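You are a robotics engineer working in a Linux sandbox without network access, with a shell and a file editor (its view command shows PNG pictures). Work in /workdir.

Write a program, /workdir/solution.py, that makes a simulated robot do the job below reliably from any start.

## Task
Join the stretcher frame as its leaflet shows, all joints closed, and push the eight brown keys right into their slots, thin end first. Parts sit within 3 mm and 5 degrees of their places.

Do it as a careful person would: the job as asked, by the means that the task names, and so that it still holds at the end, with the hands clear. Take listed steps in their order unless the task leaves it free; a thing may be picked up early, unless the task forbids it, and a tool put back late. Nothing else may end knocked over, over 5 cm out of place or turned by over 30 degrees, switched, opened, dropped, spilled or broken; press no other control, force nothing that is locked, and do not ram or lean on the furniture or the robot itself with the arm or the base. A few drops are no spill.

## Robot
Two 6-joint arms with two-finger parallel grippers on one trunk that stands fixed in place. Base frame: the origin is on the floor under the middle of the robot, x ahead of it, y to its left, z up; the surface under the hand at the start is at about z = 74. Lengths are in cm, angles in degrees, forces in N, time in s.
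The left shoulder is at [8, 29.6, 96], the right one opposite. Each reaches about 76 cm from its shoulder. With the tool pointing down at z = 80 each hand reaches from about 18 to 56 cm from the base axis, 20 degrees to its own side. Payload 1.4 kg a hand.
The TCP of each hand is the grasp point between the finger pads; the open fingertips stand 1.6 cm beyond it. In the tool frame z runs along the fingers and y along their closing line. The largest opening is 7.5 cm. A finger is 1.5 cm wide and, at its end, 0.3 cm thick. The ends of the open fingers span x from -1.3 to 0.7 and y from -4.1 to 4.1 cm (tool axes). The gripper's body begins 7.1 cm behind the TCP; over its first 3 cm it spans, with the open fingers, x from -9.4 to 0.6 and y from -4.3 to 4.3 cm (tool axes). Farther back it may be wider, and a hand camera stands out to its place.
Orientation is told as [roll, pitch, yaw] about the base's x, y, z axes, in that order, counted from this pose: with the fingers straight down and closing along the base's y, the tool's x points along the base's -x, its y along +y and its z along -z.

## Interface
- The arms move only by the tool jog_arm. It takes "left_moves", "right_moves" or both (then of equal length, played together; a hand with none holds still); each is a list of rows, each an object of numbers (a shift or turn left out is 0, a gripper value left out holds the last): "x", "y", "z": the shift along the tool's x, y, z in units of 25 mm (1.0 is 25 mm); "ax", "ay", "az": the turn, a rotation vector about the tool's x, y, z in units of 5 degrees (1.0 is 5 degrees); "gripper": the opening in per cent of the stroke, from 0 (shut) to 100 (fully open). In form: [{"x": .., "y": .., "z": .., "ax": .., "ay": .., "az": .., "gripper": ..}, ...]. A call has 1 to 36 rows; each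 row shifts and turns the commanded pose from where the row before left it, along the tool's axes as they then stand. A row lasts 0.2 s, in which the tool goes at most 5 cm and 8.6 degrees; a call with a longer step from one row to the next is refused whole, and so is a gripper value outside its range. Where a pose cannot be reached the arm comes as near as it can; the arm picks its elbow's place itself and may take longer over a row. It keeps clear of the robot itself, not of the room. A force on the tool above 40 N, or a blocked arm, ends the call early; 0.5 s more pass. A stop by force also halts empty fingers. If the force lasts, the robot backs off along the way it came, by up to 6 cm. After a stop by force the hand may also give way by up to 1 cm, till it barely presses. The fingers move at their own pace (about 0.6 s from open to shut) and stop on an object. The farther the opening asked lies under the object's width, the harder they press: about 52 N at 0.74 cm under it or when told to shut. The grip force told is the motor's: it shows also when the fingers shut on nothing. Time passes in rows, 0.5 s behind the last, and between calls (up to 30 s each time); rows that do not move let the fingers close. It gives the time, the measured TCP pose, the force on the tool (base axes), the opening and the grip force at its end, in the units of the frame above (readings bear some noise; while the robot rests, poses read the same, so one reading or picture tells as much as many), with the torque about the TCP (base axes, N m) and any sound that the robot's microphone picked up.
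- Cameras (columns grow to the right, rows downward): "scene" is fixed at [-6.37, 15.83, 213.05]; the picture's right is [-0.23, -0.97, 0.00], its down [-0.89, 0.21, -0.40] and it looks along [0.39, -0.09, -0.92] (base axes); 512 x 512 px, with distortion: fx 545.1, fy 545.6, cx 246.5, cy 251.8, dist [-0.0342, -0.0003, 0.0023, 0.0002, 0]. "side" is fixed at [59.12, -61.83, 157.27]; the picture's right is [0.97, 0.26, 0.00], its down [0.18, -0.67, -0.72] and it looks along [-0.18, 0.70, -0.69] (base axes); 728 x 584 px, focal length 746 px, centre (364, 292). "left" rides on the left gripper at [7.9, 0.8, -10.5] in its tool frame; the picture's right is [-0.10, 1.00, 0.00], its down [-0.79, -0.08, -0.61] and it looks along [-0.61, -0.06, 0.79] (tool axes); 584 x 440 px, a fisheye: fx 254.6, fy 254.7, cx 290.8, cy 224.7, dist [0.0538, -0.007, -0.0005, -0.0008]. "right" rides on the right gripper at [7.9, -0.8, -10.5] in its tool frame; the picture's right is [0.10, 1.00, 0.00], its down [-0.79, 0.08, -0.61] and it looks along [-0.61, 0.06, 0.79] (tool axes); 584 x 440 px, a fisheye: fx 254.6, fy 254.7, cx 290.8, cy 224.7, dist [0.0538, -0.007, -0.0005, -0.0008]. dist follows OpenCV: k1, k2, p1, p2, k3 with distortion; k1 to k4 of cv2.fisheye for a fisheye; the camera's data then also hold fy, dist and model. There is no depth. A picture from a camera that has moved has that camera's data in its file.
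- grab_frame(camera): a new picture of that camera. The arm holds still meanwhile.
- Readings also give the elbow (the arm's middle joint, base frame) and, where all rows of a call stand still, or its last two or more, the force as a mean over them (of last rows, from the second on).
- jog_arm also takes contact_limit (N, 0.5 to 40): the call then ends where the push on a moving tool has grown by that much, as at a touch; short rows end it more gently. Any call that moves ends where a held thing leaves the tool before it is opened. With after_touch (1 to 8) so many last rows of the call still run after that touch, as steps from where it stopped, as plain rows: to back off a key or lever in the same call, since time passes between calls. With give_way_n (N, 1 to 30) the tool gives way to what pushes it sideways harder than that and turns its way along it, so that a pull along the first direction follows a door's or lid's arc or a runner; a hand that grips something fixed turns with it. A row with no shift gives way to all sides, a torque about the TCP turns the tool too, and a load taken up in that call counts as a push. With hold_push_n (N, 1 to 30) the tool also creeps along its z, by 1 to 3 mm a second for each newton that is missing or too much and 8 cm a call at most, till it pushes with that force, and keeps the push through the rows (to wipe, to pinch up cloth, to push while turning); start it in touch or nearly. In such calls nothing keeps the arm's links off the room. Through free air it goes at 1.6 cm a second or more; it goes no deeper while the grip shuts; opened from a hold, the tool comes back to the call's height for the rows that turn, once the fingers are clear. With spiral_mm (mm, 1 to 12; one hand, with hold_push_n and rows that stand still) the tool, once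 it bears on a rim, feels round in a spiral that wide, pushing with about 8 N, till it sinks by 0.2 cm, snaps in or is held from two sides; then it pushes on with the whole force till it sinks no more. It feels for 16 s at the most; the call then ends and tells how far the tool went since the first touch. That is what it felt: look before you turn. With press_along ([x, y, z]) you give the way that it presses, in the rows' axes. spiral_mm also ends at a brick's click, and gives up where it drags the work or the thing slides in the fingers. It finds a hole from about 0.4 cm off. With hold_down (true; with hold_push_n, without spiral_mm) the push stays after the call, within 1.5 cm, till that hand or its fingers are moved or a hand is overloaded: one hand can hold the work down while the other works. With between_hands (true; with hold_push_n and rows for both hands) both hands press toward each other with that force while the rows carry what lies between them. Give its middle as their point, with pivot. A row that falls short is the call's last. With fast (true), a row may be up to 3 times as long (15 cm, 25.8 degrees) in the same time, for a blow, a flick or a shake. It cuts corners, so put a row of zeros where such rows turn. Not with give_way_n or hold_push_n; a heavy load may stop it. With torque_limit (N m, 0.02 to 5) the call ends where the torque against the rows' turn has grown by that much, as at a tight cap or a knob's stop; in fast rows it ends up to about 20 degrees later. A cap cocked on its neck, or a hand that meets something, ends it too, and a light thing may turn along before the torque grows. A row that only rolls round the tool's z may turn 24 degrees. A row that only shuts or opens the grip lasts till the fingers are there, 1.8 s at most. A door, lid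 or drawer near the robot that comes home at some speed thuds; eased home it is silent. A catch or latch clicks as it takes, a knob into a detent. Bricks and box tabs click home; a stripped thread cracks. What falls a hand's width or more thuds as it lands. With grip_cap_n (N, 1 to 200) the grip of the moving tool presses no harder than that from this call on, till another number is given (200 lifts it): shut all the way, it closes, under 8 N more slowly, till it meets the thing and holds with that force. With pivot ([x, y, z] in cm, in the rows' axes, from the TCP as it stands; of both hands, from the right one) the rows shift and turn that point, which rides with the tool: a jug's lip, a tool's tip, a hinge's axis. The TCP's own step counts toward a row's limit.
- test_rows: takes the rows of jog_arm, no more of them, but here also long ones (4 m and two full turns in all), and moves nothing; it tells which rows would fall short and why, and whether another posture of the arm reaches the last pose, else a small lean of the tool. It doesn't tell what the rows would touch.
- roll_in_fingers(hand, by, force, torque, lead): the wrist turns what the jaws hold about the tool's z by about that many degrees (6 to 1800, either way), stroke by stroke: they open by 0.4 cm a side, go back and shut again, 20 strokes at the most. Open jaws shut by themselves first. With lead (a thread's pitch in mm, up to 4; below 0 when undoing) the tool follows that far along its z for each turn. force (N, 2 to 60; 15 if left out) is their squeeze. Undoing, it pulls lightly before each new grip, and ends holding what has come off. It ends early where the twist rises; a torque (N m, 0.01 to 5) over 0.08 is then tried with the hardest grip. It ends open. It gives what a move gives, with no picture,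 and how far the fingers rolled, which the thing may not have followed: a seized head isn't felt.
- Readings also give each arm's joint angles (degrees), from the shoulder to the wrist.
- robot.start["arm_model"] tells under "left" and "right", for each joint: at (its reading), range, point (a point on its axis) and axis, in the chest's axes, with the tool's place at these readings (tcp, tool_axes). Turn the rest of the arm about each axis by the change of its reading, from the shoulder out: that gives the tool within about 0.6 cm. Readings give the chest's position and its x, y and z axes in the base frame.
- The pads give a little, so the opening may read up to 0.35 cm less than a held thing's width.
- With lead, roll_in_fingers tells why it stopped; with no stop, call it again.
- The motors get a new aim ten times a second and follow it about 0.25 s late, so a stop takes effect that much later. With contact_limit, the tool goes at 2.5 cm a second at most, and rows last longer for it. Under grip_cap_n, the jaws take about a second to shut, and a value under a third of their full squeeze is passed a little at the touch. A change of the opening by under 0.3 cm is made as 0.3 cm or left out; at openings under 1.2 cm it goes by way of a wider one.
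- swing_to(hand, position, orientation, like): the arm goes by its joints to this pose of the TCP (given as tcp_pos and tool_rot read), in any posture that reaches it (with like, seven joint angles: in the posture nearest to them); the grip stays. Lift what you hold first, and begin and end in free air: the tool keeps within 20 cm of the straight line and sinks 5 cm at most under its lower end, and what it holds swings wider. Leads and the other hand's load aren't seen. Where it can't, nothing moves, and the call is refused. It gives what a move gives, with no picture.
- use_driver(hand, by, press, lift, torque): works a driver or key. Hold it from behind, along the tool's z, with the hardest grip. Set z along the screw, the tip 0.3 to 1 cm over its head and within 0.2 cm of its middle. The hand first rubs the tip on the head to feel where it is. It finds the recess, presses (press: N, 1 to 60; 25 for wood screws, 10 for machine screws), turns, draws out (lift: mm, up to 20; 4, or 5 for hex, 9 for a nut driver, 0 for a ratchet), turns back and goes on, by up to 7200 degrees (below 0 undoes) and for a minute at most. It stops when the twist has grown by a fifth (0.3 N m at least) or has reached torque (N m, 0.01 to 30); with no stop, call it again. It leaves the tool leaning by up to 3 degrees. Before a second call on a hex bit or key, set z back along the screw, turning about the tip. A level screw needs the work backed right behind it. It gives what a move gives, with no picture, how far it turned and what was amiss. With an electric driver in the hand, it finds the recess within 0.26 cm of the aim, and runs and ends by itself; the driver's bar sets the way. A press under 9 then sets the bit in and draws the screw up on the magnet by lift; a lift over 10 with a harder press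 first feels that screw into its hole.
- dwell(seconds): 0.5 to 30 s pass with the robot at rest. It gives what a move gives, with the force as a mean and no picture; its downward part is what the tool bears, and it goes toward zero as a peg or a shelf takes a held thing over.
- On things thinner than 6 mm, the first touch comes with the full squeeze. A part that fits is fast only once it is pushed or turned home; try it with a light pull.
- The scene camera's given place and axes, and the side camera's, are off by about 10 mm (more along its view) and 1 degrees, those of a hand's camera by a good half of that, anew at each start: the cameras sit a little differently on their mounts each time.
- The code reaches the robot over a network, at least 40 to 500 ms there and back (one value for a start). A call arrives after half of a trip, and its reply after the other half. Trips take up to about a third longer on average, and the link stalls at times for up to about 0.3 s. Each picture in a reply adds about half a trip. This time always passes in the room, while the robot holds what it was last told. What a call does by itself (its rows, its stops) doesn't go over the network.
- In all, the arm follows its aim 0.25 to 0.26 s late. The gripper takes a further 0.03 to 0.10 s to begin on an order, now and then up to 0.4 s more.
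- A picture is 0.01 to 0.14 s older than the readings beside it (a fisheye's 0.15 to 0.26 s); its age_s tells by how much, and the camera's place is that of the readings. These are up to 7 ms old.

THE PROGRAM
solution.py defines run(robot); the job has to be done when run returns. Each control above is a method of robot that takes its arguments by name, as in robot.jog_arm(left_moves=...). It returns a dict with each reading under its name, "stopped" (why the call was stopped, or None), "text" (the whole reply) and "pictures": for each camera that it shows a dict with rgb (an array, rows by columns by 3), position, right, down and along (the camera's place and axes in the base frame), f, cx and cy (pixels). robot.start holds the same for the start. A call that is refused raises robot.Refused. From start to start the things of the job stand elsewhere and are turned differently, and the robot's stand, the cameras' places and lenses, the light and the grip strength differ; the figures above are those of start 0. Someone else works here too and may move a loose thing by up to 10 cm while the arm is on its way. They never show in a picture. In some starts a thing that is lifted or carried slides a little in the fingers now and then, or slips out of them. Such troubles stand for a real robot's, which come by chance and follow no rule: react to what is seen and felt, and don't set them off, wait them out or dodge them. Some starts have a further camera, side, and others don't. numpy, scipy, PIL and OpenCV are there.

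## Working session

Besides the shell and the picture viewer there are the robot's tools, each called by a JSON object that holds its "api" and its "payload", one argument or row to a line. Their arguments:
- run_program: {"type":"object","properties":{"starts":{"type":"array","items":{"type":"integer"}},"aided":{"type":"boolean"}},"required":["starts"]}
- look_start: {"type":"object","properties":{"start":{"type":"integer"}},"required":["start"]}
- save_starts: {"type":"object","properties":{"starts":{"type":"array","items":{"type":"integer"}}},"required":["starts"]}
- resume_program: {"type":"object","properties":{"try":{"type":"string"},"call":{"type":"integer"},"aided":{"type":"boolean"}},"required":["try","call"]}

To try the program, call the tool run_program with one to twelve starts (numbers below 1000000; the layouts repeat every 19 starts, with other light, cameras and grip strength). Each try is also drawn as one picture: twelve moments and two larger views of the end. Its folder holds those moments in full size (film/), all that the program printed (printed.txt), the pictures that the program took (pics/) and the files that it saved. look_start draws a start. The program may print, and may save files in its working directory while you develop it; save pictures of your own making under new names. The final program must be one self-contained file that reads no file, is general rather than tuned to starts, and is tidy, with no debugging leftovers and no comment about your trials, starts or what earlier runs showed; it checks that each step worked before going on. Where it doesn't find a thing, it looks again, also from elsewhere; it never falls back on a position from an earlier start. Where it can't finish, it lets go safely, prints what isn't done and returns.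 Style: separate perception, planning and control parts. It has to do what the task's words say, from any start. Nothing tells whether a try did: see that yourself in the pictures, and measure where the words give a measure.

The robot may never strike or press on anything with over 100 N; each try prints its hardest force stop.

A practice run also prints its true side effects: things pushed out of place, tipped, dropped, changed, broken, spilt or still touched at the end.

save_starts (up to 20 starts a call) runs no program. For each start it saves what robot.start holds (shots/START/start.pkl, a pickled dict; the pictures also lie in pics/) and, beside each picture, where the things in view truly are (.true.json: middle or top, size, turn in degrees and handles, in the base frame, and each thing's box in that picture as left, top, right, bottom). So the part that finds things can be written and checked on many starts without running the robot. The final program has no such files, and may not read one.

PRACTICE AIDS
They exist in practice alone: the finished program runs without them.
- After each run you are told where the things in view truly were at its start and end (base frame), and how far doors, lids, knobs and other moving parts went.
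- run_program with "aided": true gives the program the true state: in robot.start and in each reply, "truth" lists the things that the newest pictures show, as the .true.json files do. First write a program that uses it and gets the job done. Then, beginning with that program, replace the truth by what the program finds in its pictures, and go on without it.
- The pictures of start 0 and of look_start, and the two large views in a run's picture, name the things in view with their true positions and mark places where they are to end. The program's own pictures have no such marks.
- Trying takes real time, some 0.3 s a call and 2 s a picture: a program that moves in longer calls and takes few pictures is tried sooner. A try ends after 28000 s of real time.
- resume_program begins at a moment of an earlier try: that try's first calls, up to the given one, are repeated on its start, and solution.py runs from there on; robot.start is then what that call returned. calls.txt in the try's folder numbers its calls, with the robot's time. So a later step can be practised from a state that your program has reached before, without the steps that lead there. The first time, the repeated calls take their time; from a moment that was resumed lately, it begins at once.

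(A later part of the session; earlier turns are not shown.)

```bash
cd /workdir && cat src/60_plan* src/65_frame* src/70_arm*
```

```text
# ======================================================================================
# Planning: where to build, how to get each part there, and where to look from
# ======================================================================================

REGRASP = 3.0       # the cost of laying a part down and taking it again

Grasp = namedtuple("Grasp", "name hold cost blockers")
Pull = namedtuple("Pull", "name hold length result cost blockers")


def rest_height(shape):
    return TABLE_Z + shape.corners[0, :, 2].max()


class Route:
    """The cheapest way to get a part to one of some goals, by way of free spots; without goals, to any free spot.

    A goal is a list of poses that the part passes in one hold; it is carried to the first of them.
    """

    def __init__(self, planner, thing, goals=(), clear=()):
        self.hands, self.thing, self.goals = planner.world.hands, thing, goals
        self.space = space = planner.space(thing)
        upright, self.holds = holds_for(thing.shape)
        self.spots, price = planner.spots(thing.shape, space, clear)
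        places = np.array([space.free_holds(hand, self.spots, upright) for hand in self.hands.values()])
        self.goal_space = planner.space(*planner.world.keys) if thing.shape is KEY else space
        final = np.full((len(HANDS), len(upright.costs)), np.inf)
        for goal in goals:
            final = np.minimum(final, [self.goal_space.free_holds(hand, np.array(goal), upright).max(0)
                                       for hand in self.hands.values()])
        self.to_go = price if not goals else np.full(len(price), np.inf)
        for _ in range(3):
            by_spot = (places + self.to_go[:, None]).min(1, initial=np.inf)
            if goals:
                onward = np.minimum(final, by_spot)
                self.to_go = (places + onward[:, None]).min((0, 2)) + REGRASP + price
        repeats = len(self.holds.costs) // len(upright.costs)
        may_finish = (self.holds.skews == 0) | (thing.shape is not KEY)
        self.onward = np.minimum(np.where(may_finish, np.tile(final, repeats), np.inf), np.tile(by_spot, repeats))
        self.to_go = self.to_go + 0.02 * np.linalg.norm(self.spots[:, :2, 3] - thing.pose[:2, 3], axis=1)

    def grasp(self, most_skew):
        """The best hold to begin with, or None if the part can't be taken where it lies."""
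        options = []
        for (name, hand), onward in zip(self.hands.items(), self.onward):
            cost, touched = self.space.rate_holds(hand, self.thing.pose, self.holds)
            cost = np.where(np.abs(self.holds.skews) > most_skew, np.inf, cost + onward)
            best = cost.argmin()
            options.append(Grasp(name, self.holds[best], cost[best], self.space.named(touched[best])))
        best = min(options, key=lambda option: option.cost)
        return best if np.isfinite(best.cost) else None

    def destination(self, name, may_finish):
        """With the part in hand: where to take it, the path, and whether that is a goal."""
        hand, to_tool = self.hands[name], inverse(self.thing.grip)
        options = []
        for goal in self.goals if may_finish else ():
            cost, touched = self.goal_space.rate(hand, np.array(goal) @ to_tool, hand.opening + 1.3, 0.0)
            options.append((np.inf if touched.any() else cost.max(), goal[0], True))
        cost, touched = self.space.rate(hand, shifted(self.spots @ to_tool, 0.4 * UP), hand.opening + 1.3, 1.0)
        cost = np.where(touched, np.inf, cost) + self.to_go
        options += [(cost[k], self.spots[k], False) for k in np.argsort(cost)[:12]]
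        for cost, where, is_goal in sorted(options, key=lambda option: option[0]):
            path = self.space.carry(hand, self.thing, where) if np.isfinite(cost) else None
            if path:
                return where, path, is_goal
        raise Setback("no way to carry the part on")


class Planner:
    """Chooses the frame's site, holds, pulls and viewpoints from what is believed."""

    def __init__(self, eyes):
        self.eyes, self.world = eyes, eyes.world
        self.site = None        # the stamped bar's pose in the finished frame
        self.wait = LEAST_WAIT  # how far from it the other long bar waits
        self.joined = []        # the parts that are in the frame, which stay
        self.viewed = []

    def space(self, *without):
        things = [thing for thing in self.world.things if thing not in without]
        fixed = [thing for thing in things if thing in self.joined or thing.shape is RACK]
        return Space(self.eyes.terrain, [thing for thing in things if thing not in fixed], fixed)

    def choose_site(self):
        """Finds the place on the bare bench at which the hands do all the joining and keying most easily."""
        space = Space(self.eyes.terrain, fixed=[self.world.rack])
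        sites = flat(*lattice(np.arange(42, 64, 0.75), np.arange(-34, 35, 2), [BAR_Z], 90 + np.arange(-12, 13, 4)).T)
        around = lattice(np.linspace(-22.5, 22.5, 31), np.linspace(-4, LEAST_WAIT + 1.5, 18), [0])
        cells = cells_of(apply(sites, around))
        sites = sites[(space.bench[cells] & (space.hard[cells] <= TABLE_Z)).all(1)]
        if not len(sites):
            raise Setback("no room on the bench for the frame")
        longs = [Body(LONG, home) for home in (pose(), CLOSING_HOME)]
        shorts = [Body(SHORT, home) for home in SHORT_HOMES]
        tasks = [(bar.pose, holds_for(bar.shape)[0]) for bar in longs + shorts]
        for slot in slots_of(longs, shorts):
            tasks += [(slot.key_at(KEY_ENTRY + 0.6), holds_for(KEY)[0]), (slot.key_at(KEY_HOME), squeezes_for(slot.corner))]
        cost = np.zeros(len(sites))
        for where, holds in tasks:
            each = [space.rate_holds(hand, sites @ where, holds)[0].min(1) for hand in self.world.hands.values()]
            cost += np.minimum(np.min(each, 0), 50)
        cost += 0.05 * np.abs(np.degrees(np.arctan2(sites[:, 1, 0], sites[:, 0, 0])) - 90)
        self.site, self.wait = sites[cost.argmin()], LEAST_WAIT
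        while self.wait < LEAST_WAIT + 2:
            cells = cells_of(apply(self.site @ flat(0, self.wait + 1.0, 0), footprint(LONG)))
            if not (space.bench[cells] & (space.hard[cells] <= TABLE_Z)).all():
                break
            self.wait += 0.25
        return cost.min()

    def lanes(self):
        """The strips in which the three short pieces are laid down and slid home."""
        return [Zone(self.site @ flat(at, FRAME_DEPTH / 2 + STAGING_GAP, 0, 90), np.array([9.3, 3.9]))
                for at in (CORNER_AT, 0, -CORNER_AT)]

    def waiting_place(self):
        return self.site @ flat(0, self.wait, 0, 180)

    def spots(self, shape, space, clear):
        """Free level poses for a part outside the zones to keep clear, and a price for each."""
        rows = lattice(CORNER_AT / 6 * np.arange(-22, 23), self.wait / 8 * np.arange(-4, 11),
                       [rest_height(shape) - BAR_Z], np.arange(0, 360, 30))
        spots = level(self.site, BAR_Z) @ flat(*rows.T)
        points = apply(spots, footprint(shape))
        cells = cells_of(points)
        room = space.room()[cells].min(1)
        wider = [Zone(zone.pose, zone.half + 0.25) for zone in clear]
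        free = space.bench[cells].all(1) & (room > (1.8 if shape is KEY else 0.2)) & ~within(points, wider)
        price = 0.4 * np.maximum(3 - room, 0)
        if shape is not KEY:
            later = self.lanes() + zones_at(LONG, self.site, 0.55) + zones_at(LONG, self.waiting_place(), 0.55)
            price += 2.0 * sum(within(points, [zone]) for zone in later)
        return spots[free], price[free]

    def lying_in(self, zones, *without):
        """The loose parts that reach into these zones."""
        return [thing for thing in self.space(*without).things if within(apply(thing.pose, footprint(thing.shape)), zones)]

    def hold_for(self, poses, holds, *without):
        """The best hold that serves at all of these poses of a part."""
        space, options = self.space(*without), []
        for name, hand in self.world.hands.items():
            cost, touched = space.rate_holds(hand, np.array(poses), holds)
            best = cost.max(0).argmin()
            bits = np.bitwise_or.reduce(touched[:, best])
            options.append(Grasp(name, holds[best], cost[:, best].max(), space.named(bits)))
        best = min(options, key=lambda option: option.cost)
        if not np.isfinite(best.cost):
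            raise Setback("no hand reaches the part")
        return best

    def pull_for(self, bar, most_skew):
        """The best way to draw a bar that lies too far off toward an arm."""
        space, hooks, holds = self.space(bar), hooks_for(bar.shape), holds_for(bar.shape)[1]
        allowed = np.abs(holds.skews) <= most_skew
        places, sides = np.round(hooks.tools[:, :3, :] @ (0.1, 0, 0.6, 1), 1)[:, 0], np.sign(hooks.skews)
        options = []
        for name, hand in self.world.hands.items():
            side = np.sign((bar.pose[:3, 3] - hand.kinematics.base) @ bar.pose[:3, 1])
            cost, touched = space.rate_holds(hand, bar.pose @ pose((0, 0.3 * side, 0)), hooks)
            for at, length in itertools.product(np.unique(places), (2.5, 4.5, 7.0)):
                best = np.where((places == at) & (sides == side), cost, np.inf).argmin()
                poses = [bar.pose @ drawn(bar.shape, at, -side * part) for part in np.linspace(0.5, length + 0.7, 5)]
                if not np.isfinite(cost[best]) or places[best] != at or abs(yaw_of(inverse(bar.pose) @ poses[-1])) > 30:
                    continue
                cells = cells_of(apply(np.array(poses), footprint(bar.shape)))
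                if not space.bench[cells].all() or (space.hard[cells] > TABLE_Z).any():
                    continue
                result = bar.pose @ drawn(bar.shape, at, -side * length)
                after = min(min(space.rate_holds(other, result, holds)[0][allowed].min(),
                                14 - 0.3 * min(other.margins(result @ holds.tools[allowed]).max(), 0))
                            for other in self.world.hands.values())
                bits = touched[best] | np.bitwise_or.reduce(space.labels[cells], None)
                options.append(Pull(name, hooks[best], length, result,
                                    cost[best] + after + BLOCKED * (bits != 0), space.named(bits)))
        if not options:
            raise Setback("a part lies out of reach")
        return min(options, key=lambda option: option.cost)

    def viewpoint(self, points, normal, names=HANDS, height=86.0):
        """The hand and pose from which to see these points of a face best, other than those used lately."""
        space, options = self.space(), []
        for name in names:
            hand = self.world.hands[name]
            tools = shifted(view_poses(), (*hand.kinematics.base[:2], height))
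            cameras = tools @ hand.mount
            rays = points - cameras[:, None, :3, 3]
            pixels = hand.lens.pixels(rays @ cameras[:, :3, :3])
            fingers = Body(gripper_shape(7.5, 0.6), inverse(hand.mount), rides=True)
            clear = cv2.erode((hand.lens.usable & ~silhouette(hand.lens, [fingers]).astype(bool)).astype(np.uint8), disc(12))
            facing = np.maximum(-unit(rays) @ normal, 0)
            worth = (sample(clear, pixels) * facing ** 1.5 * 25 / np.maximum(np.linalg.norm(rays, axis=-1), 20)).mean(1)
            cost = space.rate(hand, tools, 7.5, 6.0)[0] + 50 * (space.rise(hand_at(tools, 7.5), 2.5) > 0)
            for used in self.viewed[-5:]:
                cost += 8 * np.exp(-np.linalg.norm(cameras[:, :3, 3] - used, axis=1) / 6)
            score = worth - 0.03 * cost
            options.append((score.max(), name, tools[score.argmax()]))
        _, name, tool = max(options, key=lambda option: option[0])
        self.viewed.append((tool @ self.world.hands[name].mount)[:3, 3])
        return name, tool


def drawn(shape, at, length):
    """How a bar moves, in its own frame, when it is drawn sideways at this place: off its middle, it swings."""
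    if at == 0:
        return pose((0, length, 0))
    arm = np.sign(at) * np.hypot(at, 0.95 * shape.half[0])
    return flat(at - arm, 0, 0, np.degrees(length / arm)) @ pose((arm - at, 0, 0))


@functools.cache
def view_poses():
    """Poses to look from, about an arm's base and at height 0."""
    rows = lattice(np.arange(24, 65, 6), np.arange(-70, 71, 10), (-90, -45, 0, 45, 90), (0, 20, 40))
    return np.array([flat(0, 0, 0, swing) @ pose((radius, 0, 0), rot((0, -lean, 0)) @ rot((0, 0, yaw)) @ TOOL_DOWN)
                     for radius, swing, yaw, lean in rows])


Misfit = namedtuple("Misfit", "aside gap turn")


class Frame:
    """How far the frame is joined, judged from the believed poses."""

    def __init__(self, world):
        self.world, self.keys = world, world.keys
        self.closing, self.stamped = sorted(world.longs, key=lambda bar: bar.stamp)
        *shorts, brace = sorted(world.pieces, key=lambda piece: piece.shape is BRACE)
        self.homes = {}
        for bars, choices in ((shorts, itertools.permutations(SHORT_HOMES)), ([brace], zip(BRACE_HOMES))):
            self.homes.update(zip(bars, min(choices, key=lambda homes: sum(map(self.distance, bars, homes)))))
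        self.pieces = list(self.homes)
        self.homes[self.closing] = CLOSING_HOME
        self.slots = slots_of([self.stamped, self.closing], sorted(shorts, key=lambda bar: self.homes[bar][0, 3]))

    def distance(self, bar, home):
        step = difference(bar.pose, self.stamped.pose @ home)
        return np.sqrt(norm(step[:2]) + 0.15 * abs(step[5]))

    def place_of(self, bar, gap):
        """A bar's pose this far from home."""
        return level(self.stamped.pose, BAR_Z) @ shifted(self.homes[bar], (0, gap, 0))

    def misfit(self, bar):
        return Misfit(*difference(inverse(self.stamped.pose) @ bar.pose, self.homes[bar])[[0, 1, 5]])

    def lined_up(self, bar, most_gap):
        aside, gap, turn = self.misfit(bar)
        return abs(aside) < 1.5 and -0.6 < gap < most_gap and abs(turn) < 8

    def entered(self, bar):
        return self.lined_up(bar, TENON_LENGTH - 0.3)

    def tenons(self, piece):
        """How far a piece's tenons lie aside of their mortises: at the stamped bar and at the closing bar."""
        aside, _, turn = self.misfit(piece)
        swing = np.radians(turn) * (SHORT_HALF + TENON_LENGTH)
        return aside + swing, aside - swing

    def astray(self):
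        """The piece, if any, whose free tenon the closing bar would miss."""
        far = {piece: self.tenons(piece)[1] for piece in self.pieces}
        worst = max(far, key=lambda piece: abs(far[piece] - np.median([0, *far.values()])))
        if max(far.values()) - min(far.values()) > 0.22 or abs(far[worst]) > 0.45:
            return worst
        return next((piece for piece in self.pieces if self.misfit(piece).gap > 0.7), None)

    def keep_solid(self):
        """Parts can't lie in each other: moves the believed pieces to between the long bars."""
        _, gap, turn = self.misfit(self.closing)
        for piece in filter(self.entered, self.pieces):
            room = gap + np.radians(turn) * self.homes[piece][0, 3] if self.entered(self.closing) else np.inf
            now = self.misfit(piece).gap
            if not piece.holder:
                self.world.shift([piece], (np.clip(now, 0, max(room, 0)) - now) * self.stamped.pose[:3, 1])

    def mouth(self, bar):
        """The pose from which a bar is slid in: just before the joints that it closes, and in line with them."""
        if bar is not self.closing:
            return self.place_of(bar, TENON_LENGTH + 0.35)
        far = [self.tenons(piece)[1] for piece in self.pieces]
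        gap = TENON_LENGTH + 0.35 + max(self.misfit(piece).gap for piece in self.pieces)
        return shifted(self.place_of(bar, gap), (min(far) + max(far)) / 2 * self.stamped.pose[:3, 0])

    def off_line(self, bar):
        """How far a bar's side of the joints that it closes is off their line."""
        if bar is not self.closing:
            return self.tenons(bar)[0]
        return (bar.pose - self.mouth(bar))[:3, 3] @ self.stamped.pose[:3, 0]

    def openness(self):
        """The widest that a corner's two joints are open together, or how far the frame is out of square."""
        aside, gap, turn = self.misfit(self.closing)
        return max(gap + abs(np.radians(turn)) * CORNER_AT, abs(aside))

    def key_in(self, slot):
        return next((key for key in self.keys if key.host is slot.bar and abs(slot.tip_of(key)[1]) < 2), None)

    def depths(self):
        """How deep each slot's key is in it."""
        return np.array([slot.tip_of(key)[0] if key else 0 for slot, key in zip(self.slots, map(self.key_in, self.slots))])

    def bars(self):
        """The bars that are in the frame."""
        return [self.stamped] + list(filter(self.entered, self.homes))


# ======================================================================================
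# Control: one arm
# ======================================================================================

FULL_OPENING, FULL_FORCE = 7.5, 200.0
LEAST_ELBOW = 33.0


class Arm:
    """Moves one tool to true poses; it keeps track of the pose that the motors are told to hold."""

    def __init__(self, robot, world, name):
        self.robot, self.world, self.name = robot, world, name
        self.model = world.hands[name]
        self.command = self.model.reading

    @property
    def tool(self):
        return self.model.tool

    @property
    def opening(self):
        return self.model.opening

    @property
    def load(self):
        return next((thing for thing in self.world.things if thing.holder is self.model), None)

    def send(self, rows, **options):
        """Plays rows; it is a setback if the arm stops early or falls short."""
        for first in range(0, len(rows), 36):
            try:
                reply = self.robot.jog_arm(**{self.name + "_moves": rows[first:first + 36]}, **options)
            except self.robot.Refused as refusal:
                self.command = self.model.reading
                raise Setback(f"a move was refused: {refusal}") from refusal
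            self.world.read(reply)
            short = [key for key in reply if "out of reach" in key and any("az" in row for row in rows)]
            stopped = reply["stopped"] or next(iter(short), None)
            if stopped:
                self.command = self.model.reading
                raise Setback(stopped)

    def play(self, commands, speed, turn, opening=None, **options):
        """Takes the command smoothly through a list of poses, at most speed cm and turn degrees a row."""
        knots = [self.command] + commands
        elbows = self.model.kinematics.solve(np.array(knots))[:, 2]
        if elbows[1:].min() < min(LEAST_ELBOW, elbows[0] - 0.5):
            raise Setback("the arm would be stretched")
        steps = [difference(b, a) for a, b in zip(knots, knots[1:])]
        marks = np.cumsum([0] + [max(norm(s[:3]) / speed, norm(s[3:]) / turn, 1e-6) for s in steps])
        count = int(np.ceil(marks[-1] + min(marks[-1], 3.0)))
        pace = np.minimum(np.minimum(np.arange(1, count + 1), np.arange(count, 0, -1)), 4.0)
        rows, last = [], self.command
        for mark in np.cumsum(pace) / pace.sum() * marks[-1]:
            k = min(np.searchsorted(marks, mark), len(steps)) - 1
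            now = nudged(knots[k], steps[k] * (mark - marks[k]) / (marks[k + 1] - marks[k]))
            local = inverse(last) @ now
            values = np.r_[local[:3, 3] / 2.5, rot_vector(local[:3, :3]) / 5.0]
            rows.append(dict(zip(("x", "y", "z", "ax", "ay", "az"), map(float, values))))
            last = now
        if opening is not None:
            rows[0]["gripper"], options["grip_cap_n"] = 100 * min(opening / FULL_OPENING, 1.0), FULL_FORCE
        self.command = commands[-1]
        self.send(rows, **options)

    def move(self, *tools, speed=3.0, turn=7.0, **options):
        """Goes through true tool poses in free air, on straight lines."""
        lead = difference(self.command, self.model.reading)
        if norm(lead[:3]) > 0.6 or norm(lead[3:]) > 2.0:
            self.command = self.model.reading
        self.play([self.model.reading_for(tool) for tool in tools], speed, turn, **options)

    def nudge(self, step, speed=1.0, **options):
        """Shifts and turns the command by a step in the base frame."""
        self.play([nudged(self.command, np.r_[step, np.zeros(6 - len(step))])], speed, 3.0, **options)

    def steer(self, tool, speed=1.0, shift=0.06, turn=0.5, tries=3, **options):
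        """Goes straight to a true pose close by, and works off what the joints' friction leaves.

        The wrist sticks in small turns, which would shift the tool; so these are left out.
        """
        wanted = self.model.reading_for(tool)
        for share in [1.0] + [0.85] * (tries - 1):
            left = difference(wanted, self.model.reading)
            left[3:] *= norm(left[3:]) >= turn
            if norm(left[:3]) < shift and not left[3:].any():
                break
            self.nudge(share * left, speed, **options)

    def press_to(self, floor, depth):
        """Tells the tool to be under a height as read; the depth holds at 40 cm from the base, nearer the arm is stiffer."""
        radius = norm(self.command[:2, 3] - self.model.kinematics.base[:2])
        self.nudge((floor - depth * min(radius / 40, 1) - self.command[2, 3]) * UP, 0.3)

    def relax(self):
        """Takes back most of the push with which the hand leans on something."""
        lead = difference(self.command, self.model.reading)[:3]
        if norm(lead) > 0.25:
            self.nudge(-lead * (1 - 0.15 / norm(lead)))

    def wiggle(self, step, swing, strokes):
        """Shifts the command slowly while it swings up and down, the last time to the side that swing names."""
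        swings = [swing * (-1) ** k for k in reversed(range(strokes))] + [0.0]
        self.play([shifted(self.command, step * k / len(swings) + swing * UP) for k, swing in enumerate(swings, 1)], 0.17, 3.0)

    def grip(self, opening, force=FULL_FORCE):
        """Sets the opening; with opening 0 it squeezes with that force. Gives the opening reached."""
        row = {"gripper": 100 * min(opening / FULL_OPENING, 1.0)}
        self.send([row] + [{"x": 0.0}] * (5 if force < FULL_FORCE else 1), grip_cap_n=force)
        return self.opening
```

```bash
cd /workdir && cat src/75_skills*
```

```text
# ======================================================================================
# Control: looking, taking, laying down, sliding and keying
# ======================================================================================

PARKED = {"left": pose((18, 52, 97), TOOL_DOWN), "right": pose((18, -52, 97), TOOL_DOWN)}
KEY_GRIP, LIGHT_GRIP, SQUEEZE = 12.0, 3.0, 25.0
TOUCH = 18.0            # a rise in force that friction alone doesn't give
LOWEST_TIP = TABLE_Z + 0.15
HOVER, PRELOAD = 0.3, 0.35      # how high a bar is lined up, and how far under the bench it is then told to be


def backed_off(tool, height):
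    """The tool drawn back along its fingers till their tips are at this height."""
    lowest = hand_at(tool, 4.0)[:, 2].min()
    return tool @ pose((0, 0, -max(height - lowest, 0) / max(-tool[2, 2], 0.5)))


def top_of(thing):
    return thing.pose[2, 3] + thing.shape.half[2]


class Skills:
    """The single acts of the job. Each checks its outcome and raises a Setback if that is wrong."""

    def __init__(self, robot, planner):
        self.planner, self.eyes, self.world = planner, planner.eyes, planner.world
        self.arms = {name: Arm(robot, self.world, name) for name in HANDS}

    def park(self, *names):
        """Takes hands to the robot's sides, out of the way and out of the fixed camera's view."""
        for arm in map(self.arms.get, names):
            if norm(arm.tool[:3, 3] - PARKED[arm.name][:3, 3]) < 6:
                continue
            if self.eyes.terrain is None:
                arm.move(PARKED[arm.name])
            else:
                arm.move(*self.planner.space().travel(arm.model, PARKED[arm.name], arm.opening))

    def reach(self, name, tool, opening):
        """Brings an empty hand to a pose."""
        self.park(*(other for other in HANDS if other != name))
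        arm = self.arms[name]
        arm.move(*self.planner.space().travel(arm.model, tool, opening), opening=opening)
        return arm

    def survey(self):
        self.park(*HANDS)
        self.eyes.survey()

    def view(self, points, normal=UP, names=HANDS, height=86.0):
        """Looks at points of a face with a hand's camera."""
        name, tool = self.planner.viewpoint(points, normal, names, height)
        self.reach(name, tool, FULL_OPENING)
        self.eyes.look(name)

    def hover(self, name, opening, thing, over, tolerance):
        """Brings a hand to the pose that over() gives for the thing, and corrects it by what the camera shows."""
        planned = thing.pose
        arm = self.reach(name, shifted(over(), 1.5 * UP), opening)
        for again in (False, True, True):
            self.eyes.look(name)
            moved = difference(thing.pose, planned)
            if thing.lost or norm(moved[:3]) > 1.2 or norm(moved[3:]) > 10:
                raise Setback("the part has moved")
            off = norm(difference(over(), arm.tool)[:2])
            arm.steer(over(), shift=0.1, turn=0.5)
            if off < (2 if again else 1) * tolerance:
                break
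        return arm

    def descend(self, arm, tool, tolerance):
        arm.steer(tool, speed=0.8, shift=tolerance, turn=0.6, contact_limit=TOUCH)
        if norm(difference(tool, arm.tool)[:3]) > 0.4:
            raise Setback("the fingers are blocked")

    def take(self, thing, name, hold):
        """Closes a hand on a part."""
        is_key = thing.shape is KEY
        height = top_of(thing) + 0.6
        if thing in self.planner.joined and is_key:
            height = BAR_TOP + 0.3
        arm = self.hover(name, hold.opening, thing, lambda: backed_off(thing.pose @ hold.tool, height),
                         0.0 if is_key else 0.3)
        tool = thing.pose @ hold.tool
        self.descend(arm, shifted(tool, max(LOWEST_TIP - hand_at(tool, hold.opening)[:, 2].min(), 0) * UP),
                     0.07 if is_key else 0.15)
        arm.grip(0, KEY_GRIP if is_key else FULL_FORCE)
        self.world.attach(thing, arm.model)
        self.world.seat(thing, (0.05, 0.05, 0.04, 1, 1, 3) if is_key else (0.04, 0.05, 0.08, 1, 0.5, 0.5))
        self.check_grip(arm)
        return arm

    @staticmethod
    def grips(arm):
        width = 2 * arm.load.shape.corners[0, :, 1].max()
        return -0.5 < arm.opening - width < 0.6

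    def check_grip(self, arm):
        if not self.grips(arm):
            raise Setback("the part is not between the fingers")

    def look_at_load(self, arm, doubt=0.08):
        """Sees how the part lies in the fingers; it may have slid."""
        self.check_grip(arm)
        thing = arm.load
        self.world.loosen([thing], doubt * np.array([1, 0.25, 1, 5, 20, 5]), arm.tool)
        if thing not in self.eyes.look(arm.name).seen and thing.shape is not KEY:
            self.set_down(arm, shifted(arm.tool, self.drop_of(thing) * UP), 0.8)
            raise Setback("the part has slid in the fingers")

    def drop_of(self, thing):
        """How far a part in the hand must rise to rest on what is under it."""
        return min(self.planner.space(thing).rise(apply(thing.pose, footprint(thing.shape)), 0.0), 0.0)

    def lift(self, arm):
        tool = shifted(arm.tool, (1.5 if arm.load.shape is KEY else 0.9) * UP)
        arm.move(in_reach(arm.model, tool), speed=0.8)
        self.look_at_load(arm)

    def carry(self, arm, path):
        arm.move(*path, speed=2.5, turn=6.0)
        self.look_at_load(arm)

    def lay(self, arm, where):
        """Lowers the part in the hand to a pose on the bench and lets go."""
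        thing = arm.load
        tool = where @ inverse(thing.grip)
        tool = shifted(tool, max(LOWEST_TIP - hand_at(tool, arm.opening)[:, 2].min(), 0.04) * UP)
        arm.steer(shifted(tool, max(thing.pose[2, 3] - where[2, 3], 0.5) * UP), shift=0.1, turn=0.4, tries=2)
        self.set_down(arm, tool, 0.15)

    def set_down(self, arm, tool, doubt):
        """Lowers the hand to a pose, or till the part in it stands, and lets go."""
        thing = arm.load
        try:
            arm.steer(tool, speed=0.8, shift=0.12, turn=0.6, tries=2, contact_limit=TOUCH)
        except Setback:
            doubt = 0.8
        self.let_go(arm)
        self.world.loosen([thing], doubt * np.array([1, 1, 1.5, 13, 13, 20 if thing.shape is KEY else 5]))
        self.world.rest([thing], rest_height(thing.shape))
        self.withdraw(arm, top_of(thing))

    def let_go(self, arm, gap=1.3):
        arm.grip(arm.opening + gap)
        self.world.detach(arm.load)

    def withdraw(self, arm, top):
        """Draws the fingers back from a part, and sees how it lies."""
        arm.move(backed_off(arm.tool, top + 1.5), speed=1.5)
        self.eyes.look(arm.name)

    def pull(self, bar, plan):
        """Lays the shut fingers over a bar's far edge and draws it nearer."""
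        arm = self.hover(plan.name, 0.0, bar, lambda: shifted(bar.pose @ plan.hold.tool, 1.3 * UP), 0.2)
        way = -np.sign(plan.hold.skew) * bar.pose[:3, 1]
        arm.nudge(-1.3 * UP, 0.5)
        self.world.put(bar, plan.result, (1, 1, 0.003, 0.02, 0.02, 6))
        arm.nudge(0.5 * way - 1.3 * UP, 0.4)
        arm.nudge(plan.length * way, 0.6)
        arm.nudge(5 * UP)
        self.eyes.look(arm.name)

    def jolt(self, frame):
        """Something has touched the frame: it may have moved as a whole, and each bar by itself."""
        bars = [bar for bar in frame.bars() if not bar.holder]
        self.world.loosen(bars, (0.15, 0.15, 0, 0, 0, 0.4))
        for bar in bars:
            self.world.loosen([bar], (0.1, 0.1, 0, 0, 0, 0.4))

    def slide(self, frame, bar, grasp):
        """Slides a bar that lies before its joints home along the bench."""
        arm = self.take(bar, grasp.name, grasp.hold)
        floor = arm.model.reading[2, 3]
        self.eyes.look(arm.name)
        if frame.entered(bar):
            if bar is not frame.closing:
                arm.press_to(floor, PRELOAD)
            self.ease(arm, frame)
        for attempt in range(5):
            if frame.entered(bar):
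                break
            if attempt == 4:
                raise Setback("a tenon does not go in")
            if attempt:
                arm.nudge(0.3 * frame.stamped.pose[:3, 1], 0.3)
                arm.relax()
                arm.grip(0)
                self.world.seat(bar, (0.04, 0.02, 0.08, 0.3, 0.5, 0.3))
            self.line_up(arm, frame, floor)
            self.ease(arm, frame)
            self.glide(arm, frame, TENON_LENGTH - 0.8)
        end = -0.45 if bar is frame.closing else 0.0
        for gap in (0.5, end, end):
            if frame.misfit(bar).gap > max(gap, 0) + 0.12:
                self.glide(arm, frame, gap)
        arm.relax()
        if bar is not frame.closing:
            self.straighten(arm, frame)
        self.let_go(arm)
        self.world.loosen([bar], (0.05, 0.05, 0.1, 1, 1, 0.3))
        self.world.rest([bar], BAR_Z)
        self.withdraw(arm, BAR_TOP)

    def line_up(self, arm, frame, floor):
        """Sets the bar in the hand down right before its joints. floor is the height read while it lies on the bench."""
        bar, bias = arm.load, 0.0
        for _ in range(3):
            for _ in range(3):
                where = shifted(frame.mouth(bar), HOVER * UP - bias * frame.stamped.pose[:3, 0])
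                arm.steer(where @ inverse(bar.grip), speed=0.6, turn=0.4)
                self.look_at_load(arm, 0.02)
                if abs(frame.off_line(bar) + bias) < 0.08:
                    break
            aimed = frame.off_line(bar)
            arm.press_to(floor, PRELOAD / (2 if bar is frame.closing else 1))
            self.settle(arm)
            if abs(frame.off_line(bar)) < 0.12:
                break
            bias = np.clip(frame.off_line(bar) - aimed, -0.2, 0.2)
            arm.nudge((PRELOAD + HOVER) * UP)

    def ease(self, arm, frame):
        """Loosens the grip, so that the bar lies flat on the bench whatever the wrist does.

        A piece is then kept pressed down lightly; the closing bar is left free, to be pushed by one finger.
        """
        bar = arm.load
        if bar is frame.closing:
            self.let_go(arm, 0.4)
            self.world.rest([bar], BAR_Z)
            way, slack = -frame.stamped.pose[:3, 1], arm.opening / 2 - bar.shape.half[1]
            arm.nudge((slack + 0.1) * way, 0.2)
            self.world.shift([bar], max((arm.tool - bar.pose)[:3, 3] @ way - slack, 0) * way)
            self.world.attach(bar, arm.model)
            self.world.loosen([bar], (0.02, 0.05, 0, 0, 0, 0.3), arm.tool)
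        else:
            arm.grip(0, LIGHT_GRIP)
            self.settle(arm)

    def settle(self, arm):
        self.world.loosen([arm.load], (0.015, 0.02, 0.1, 1, 2, 0.3), arm.tool)
        self.world.rest([arm.load], BAR_Z)

    def step_to(self, arm, where):
        """The level step of the tool that takes the bar in it to a pose."""
        return difference(where @ inverse(level(arm.load.pose, BAR_Z)) @ arm.tool, arm.tool)

    def glide(self, arm, frame, gap):
        """Moves the bar in the hand over the bench till it is this far from home, and sees where it has got to."""
        bar, stamped = arm.load, frame.stamped
        way, across = -unit(stamped.pose[:3, 1] * (1, 1, 0)), unit(stamped.pose[:3, 0] * (1, 1, 0))
        for _ in range(10):
            step, misfit = self.step_to(arm, frame.place_of(bar, gap)), frame.misfit(bar)
            ahead = misfit.gap - gap
            if ahead < (0.06 if gap > -0.1 else 0.15):
                break
            stride = 0.25 if misfit.gap > TENON_LENGTH - 0.1 else 0.6
            guided = bar is frame.closing and misfit.gap < TENON_LENGTH - 0.7
            aside = 0 if guided else -0.5 * np.clip(frame.off_line(bar), -0.3, 0.3) * min(ahead / 0.25, 1)
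            turn = 0 if bar is frame.closing else 0.4 * step[5]
            arm.nudge(np.r_[min(ahead + 0.05, stride) * way + aside * across, 0, 0, turn], 0.25)
            self.settle(arm)
        pushed = [other for other in frame.bars() if other is not bar] if bar is frame.closing else [stamped]
        beyond = max(-frame.misfit(bar).gap, 0)
        frame.keep_solid()
        self.world.shift(pushed, beyond * way)
        self.world.loosen(pushed, (0.05, 0.3, 0, 0, 0, 0.8), stamped.pose)
        self.jolt(frame)
        self.eyes.look(arm.name)
        frame.keep_solid()
        if stamped.lost:
            raise Setback("the frame has moved")

    def straighten(self, arm, frame):
        """Swings a piece that is home about its joint till it stands square."""
        piece = arm.load
        for _ in range(3):
            near, far = frame.tenons(piece)
            if abs(far) < 0.07:
                break
            joint = frame.place_of(piece, 0)[:3, 3] - (SHORT_HALF + 1) * frame.stamped.pose[:3, 1]
            swing = pose(joint) @ flat(0, 0, 0, np.degrees(far / (2 * SHORT_HALF + 3.2))) @ pose(-joint)
            arm.nudge(self.step_to(arm, swing @ level(piece.pose, BAR_Z)), 0.3)
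            self.settle(arm)

    def aim(self, arm, slot, above):
        """Brings the tip of the key in the hand to just before its slot; gives the step that is still to be made.

        The joints stick, so the height that counts is the mean of those after a swing up and a swing down.
        """
        key, start = arm.load, slot.key_at(-0.3, True) @ pose((0, 0, above))

        def miss():
            return apply(start, (KEY_HALF, 0, 0)) - apply(key.pose, (KEY_HALF, 0, 0))

        step = miss()
        for _ in range(3):
            arm.wiggle(step, 0.25, 2)
            first = miss()[2]
            arm.wiggle(np.zeros(3), -0.25, 1)
            self.eyes.look(arm.name)
            start = slot.key_at(-0.3, True) @ pose((0, 0, above))
            step = np.r_[miss()[:2], (first + miss()[2]) / 2]
            if norm(step) < 0.2:
                break
        return step

    def advance(self, arm, frame, slot, step, swing, strokes):
        """Works the key in the hand along its slot; gives how deep it is then."""
        key = arm.load
        arm.wiggle(step, swing, strokes)
        self.jolt(frame)
        self.world.loosen([slot.bar], (0, 0.2, 0, 0, 0, 0.6), slot.bar.pose)
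        self.world.loosen([key], (0.05, 0.02, 0.05, 0.5, 2, 0.5), arm.tool)
        self.eyes.look(arm.name)
        self.check_grip(arm)
        return slot.tip_of(key)[0]

    def enter(self, arm, frame, slot):
        """Puts the key in the hand part way into its slot; a light grip lets it follow the slot."""
        key = arm.load
        if slot.tip_of(key)[0] < 0:
            ready = slot.key_at(KEY_READY, True)
            arm.steer(shifted(ready, (key.pose[2, 3] - ready[2, 3]) * UP) @ inverse(key.grip), shift=0.15, turn=1, tries=2)
            self.descend(arm, ready @ inverse(key.grip), 0.15)
        arm.grip(0, LIGHT_GRIP)
        self.look_at_load(arm)
        depth, way = slot.tip_of(key)[0], slot.key_at(0, True)[:3, 0]
        for above in (0.05, -0.25, 0.35):
            if depth > KEY_CAUGHT:
                break
            arm.nudge(self.aim(arm, slot, above), 0.2)
            depth = self.advance(arm, frame, slot, way, 0.32, 6)
            if depth <= KEY_CAUGHT:
                arm.nudge(-1.2 * way, 0.3)
                self.look_at_load(arm)
                if frame.openness() > 1.2:
                    break
        if depth <= KEY_CAUGHT:
            raise Setback("a key does not go in")
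        for _ in range(3):
            if depth < KEY_ENTRY - 0.3:
                depth = self.advance(arm, frame, slot, (KEY_ENTRY + 0.15 - depth) * way, 0.18, 5)
        self.leave_key(arm, slot)
        self.withdraw(arm, BAR_TOP)

    def leave_key(self, arm, slot):
        """Lets go of a key that sticks in its slot."""
        key = arm.load
        arm.relax()
        self.let_go(arm, 0.6)
        where = inverse(slot.bar.pose) @ key.pose
        self.world.tie(key, slot.bar, slot.bar.pose @ level(where, 0), (0.1, 0.1, 0.05, 1, 2, 2))

    def squeeze(self, frame, slot, key, grasp):
        """Closes the jaws across a key and its bar, which pushes the key home without moving the bar."""
        spare = (KEY_HOME - slot.tip_of(key)[0]) / 2

        def tool(back):
            return slot.key_at(KEY_HOME) @ pose((-back, 0, 0)) @ grasp.hold.tool

        arm = self.hover(grasp.name, FULL_OPENING, slot.bar, lambda: backed_off(tool(spare), BAR_TOP + 0.5), 0.15)
        self.descend(arm, tool(spare), 0.1)
        arm.steer(tool(0), speed=0.4, tries=1)
        arm.grip(0, 2 * LIGHT_GRIP)
        span = arm.grip(0, SQUEEZE)
        arm.grip(span + 1.0)
        self.jolt(frame)
        if span > KEY_SPAN - 0.5:
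            depth = min(KEY_HOME + KEY_SPAN - span * abs(grasp.hold.tool[0, 1]), KEY_HOME)
            self.world.tie(key, slot.bar, slot.key_at(depth), (0.06, 0.06, 0.03, 1, 1, 2))
        else:
            self.world.unsettle(key)
        self.withdraw(arm, BAR_TOP)

    def recover(self, frame):
        """After a setback: puts down whatever a hand still holds, and raises the hands."""
        for arm in self.arms.values():
            thing = arm.load
            if thing and not self.grips(arm):
                self.world.lose(thing)
                arm.grip(max(arm.opening, 2 * thing.shape.half[1]) + 0.8)
            elif thing:
                self.put_down(arm, frame)
            if hand_at(arm.tool, arm.opening)[:, 2].min() < BAR_TOP + 1:
                if frame:
                    self.jolt(frame)
                try:
                    self.withdraw(arm, BAR_TOP)
                except Setback:
                    arm.move(in_reach(arm.model, shifted(arm.tool, 5 * UP)), speed=1.5)

    def put_down(self, arm, frame):
        thing = arm.load
        for slot in frame.slots if frame and thing.shape is KEY else ():
            if slot.holds(thing):
                return self.leave_key(arm, slot)
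        if thing.pose[2, 3] > rest_height(thing.shape) + 0.35:
            try:
                where, path, _ = Route(self.planner, thing).destination(arm.name, False)
                self.carry(arm, path)
                return self.lay(arm, where)
            except Setback:
                if not arm.load or not self.grips(arm):
                    raise
                return self.set_down(arm, shifted(arm.tool, self.drop_of(thing) * UP), 0.3)
        arm.relax()
        self.let_go(arm, 0.8)
        self.world.loosen([thing], (0.3, 0.3, 0.3, 3, 3, 3))
        self.world.rest([thing], rest_height(thing.shape))
```

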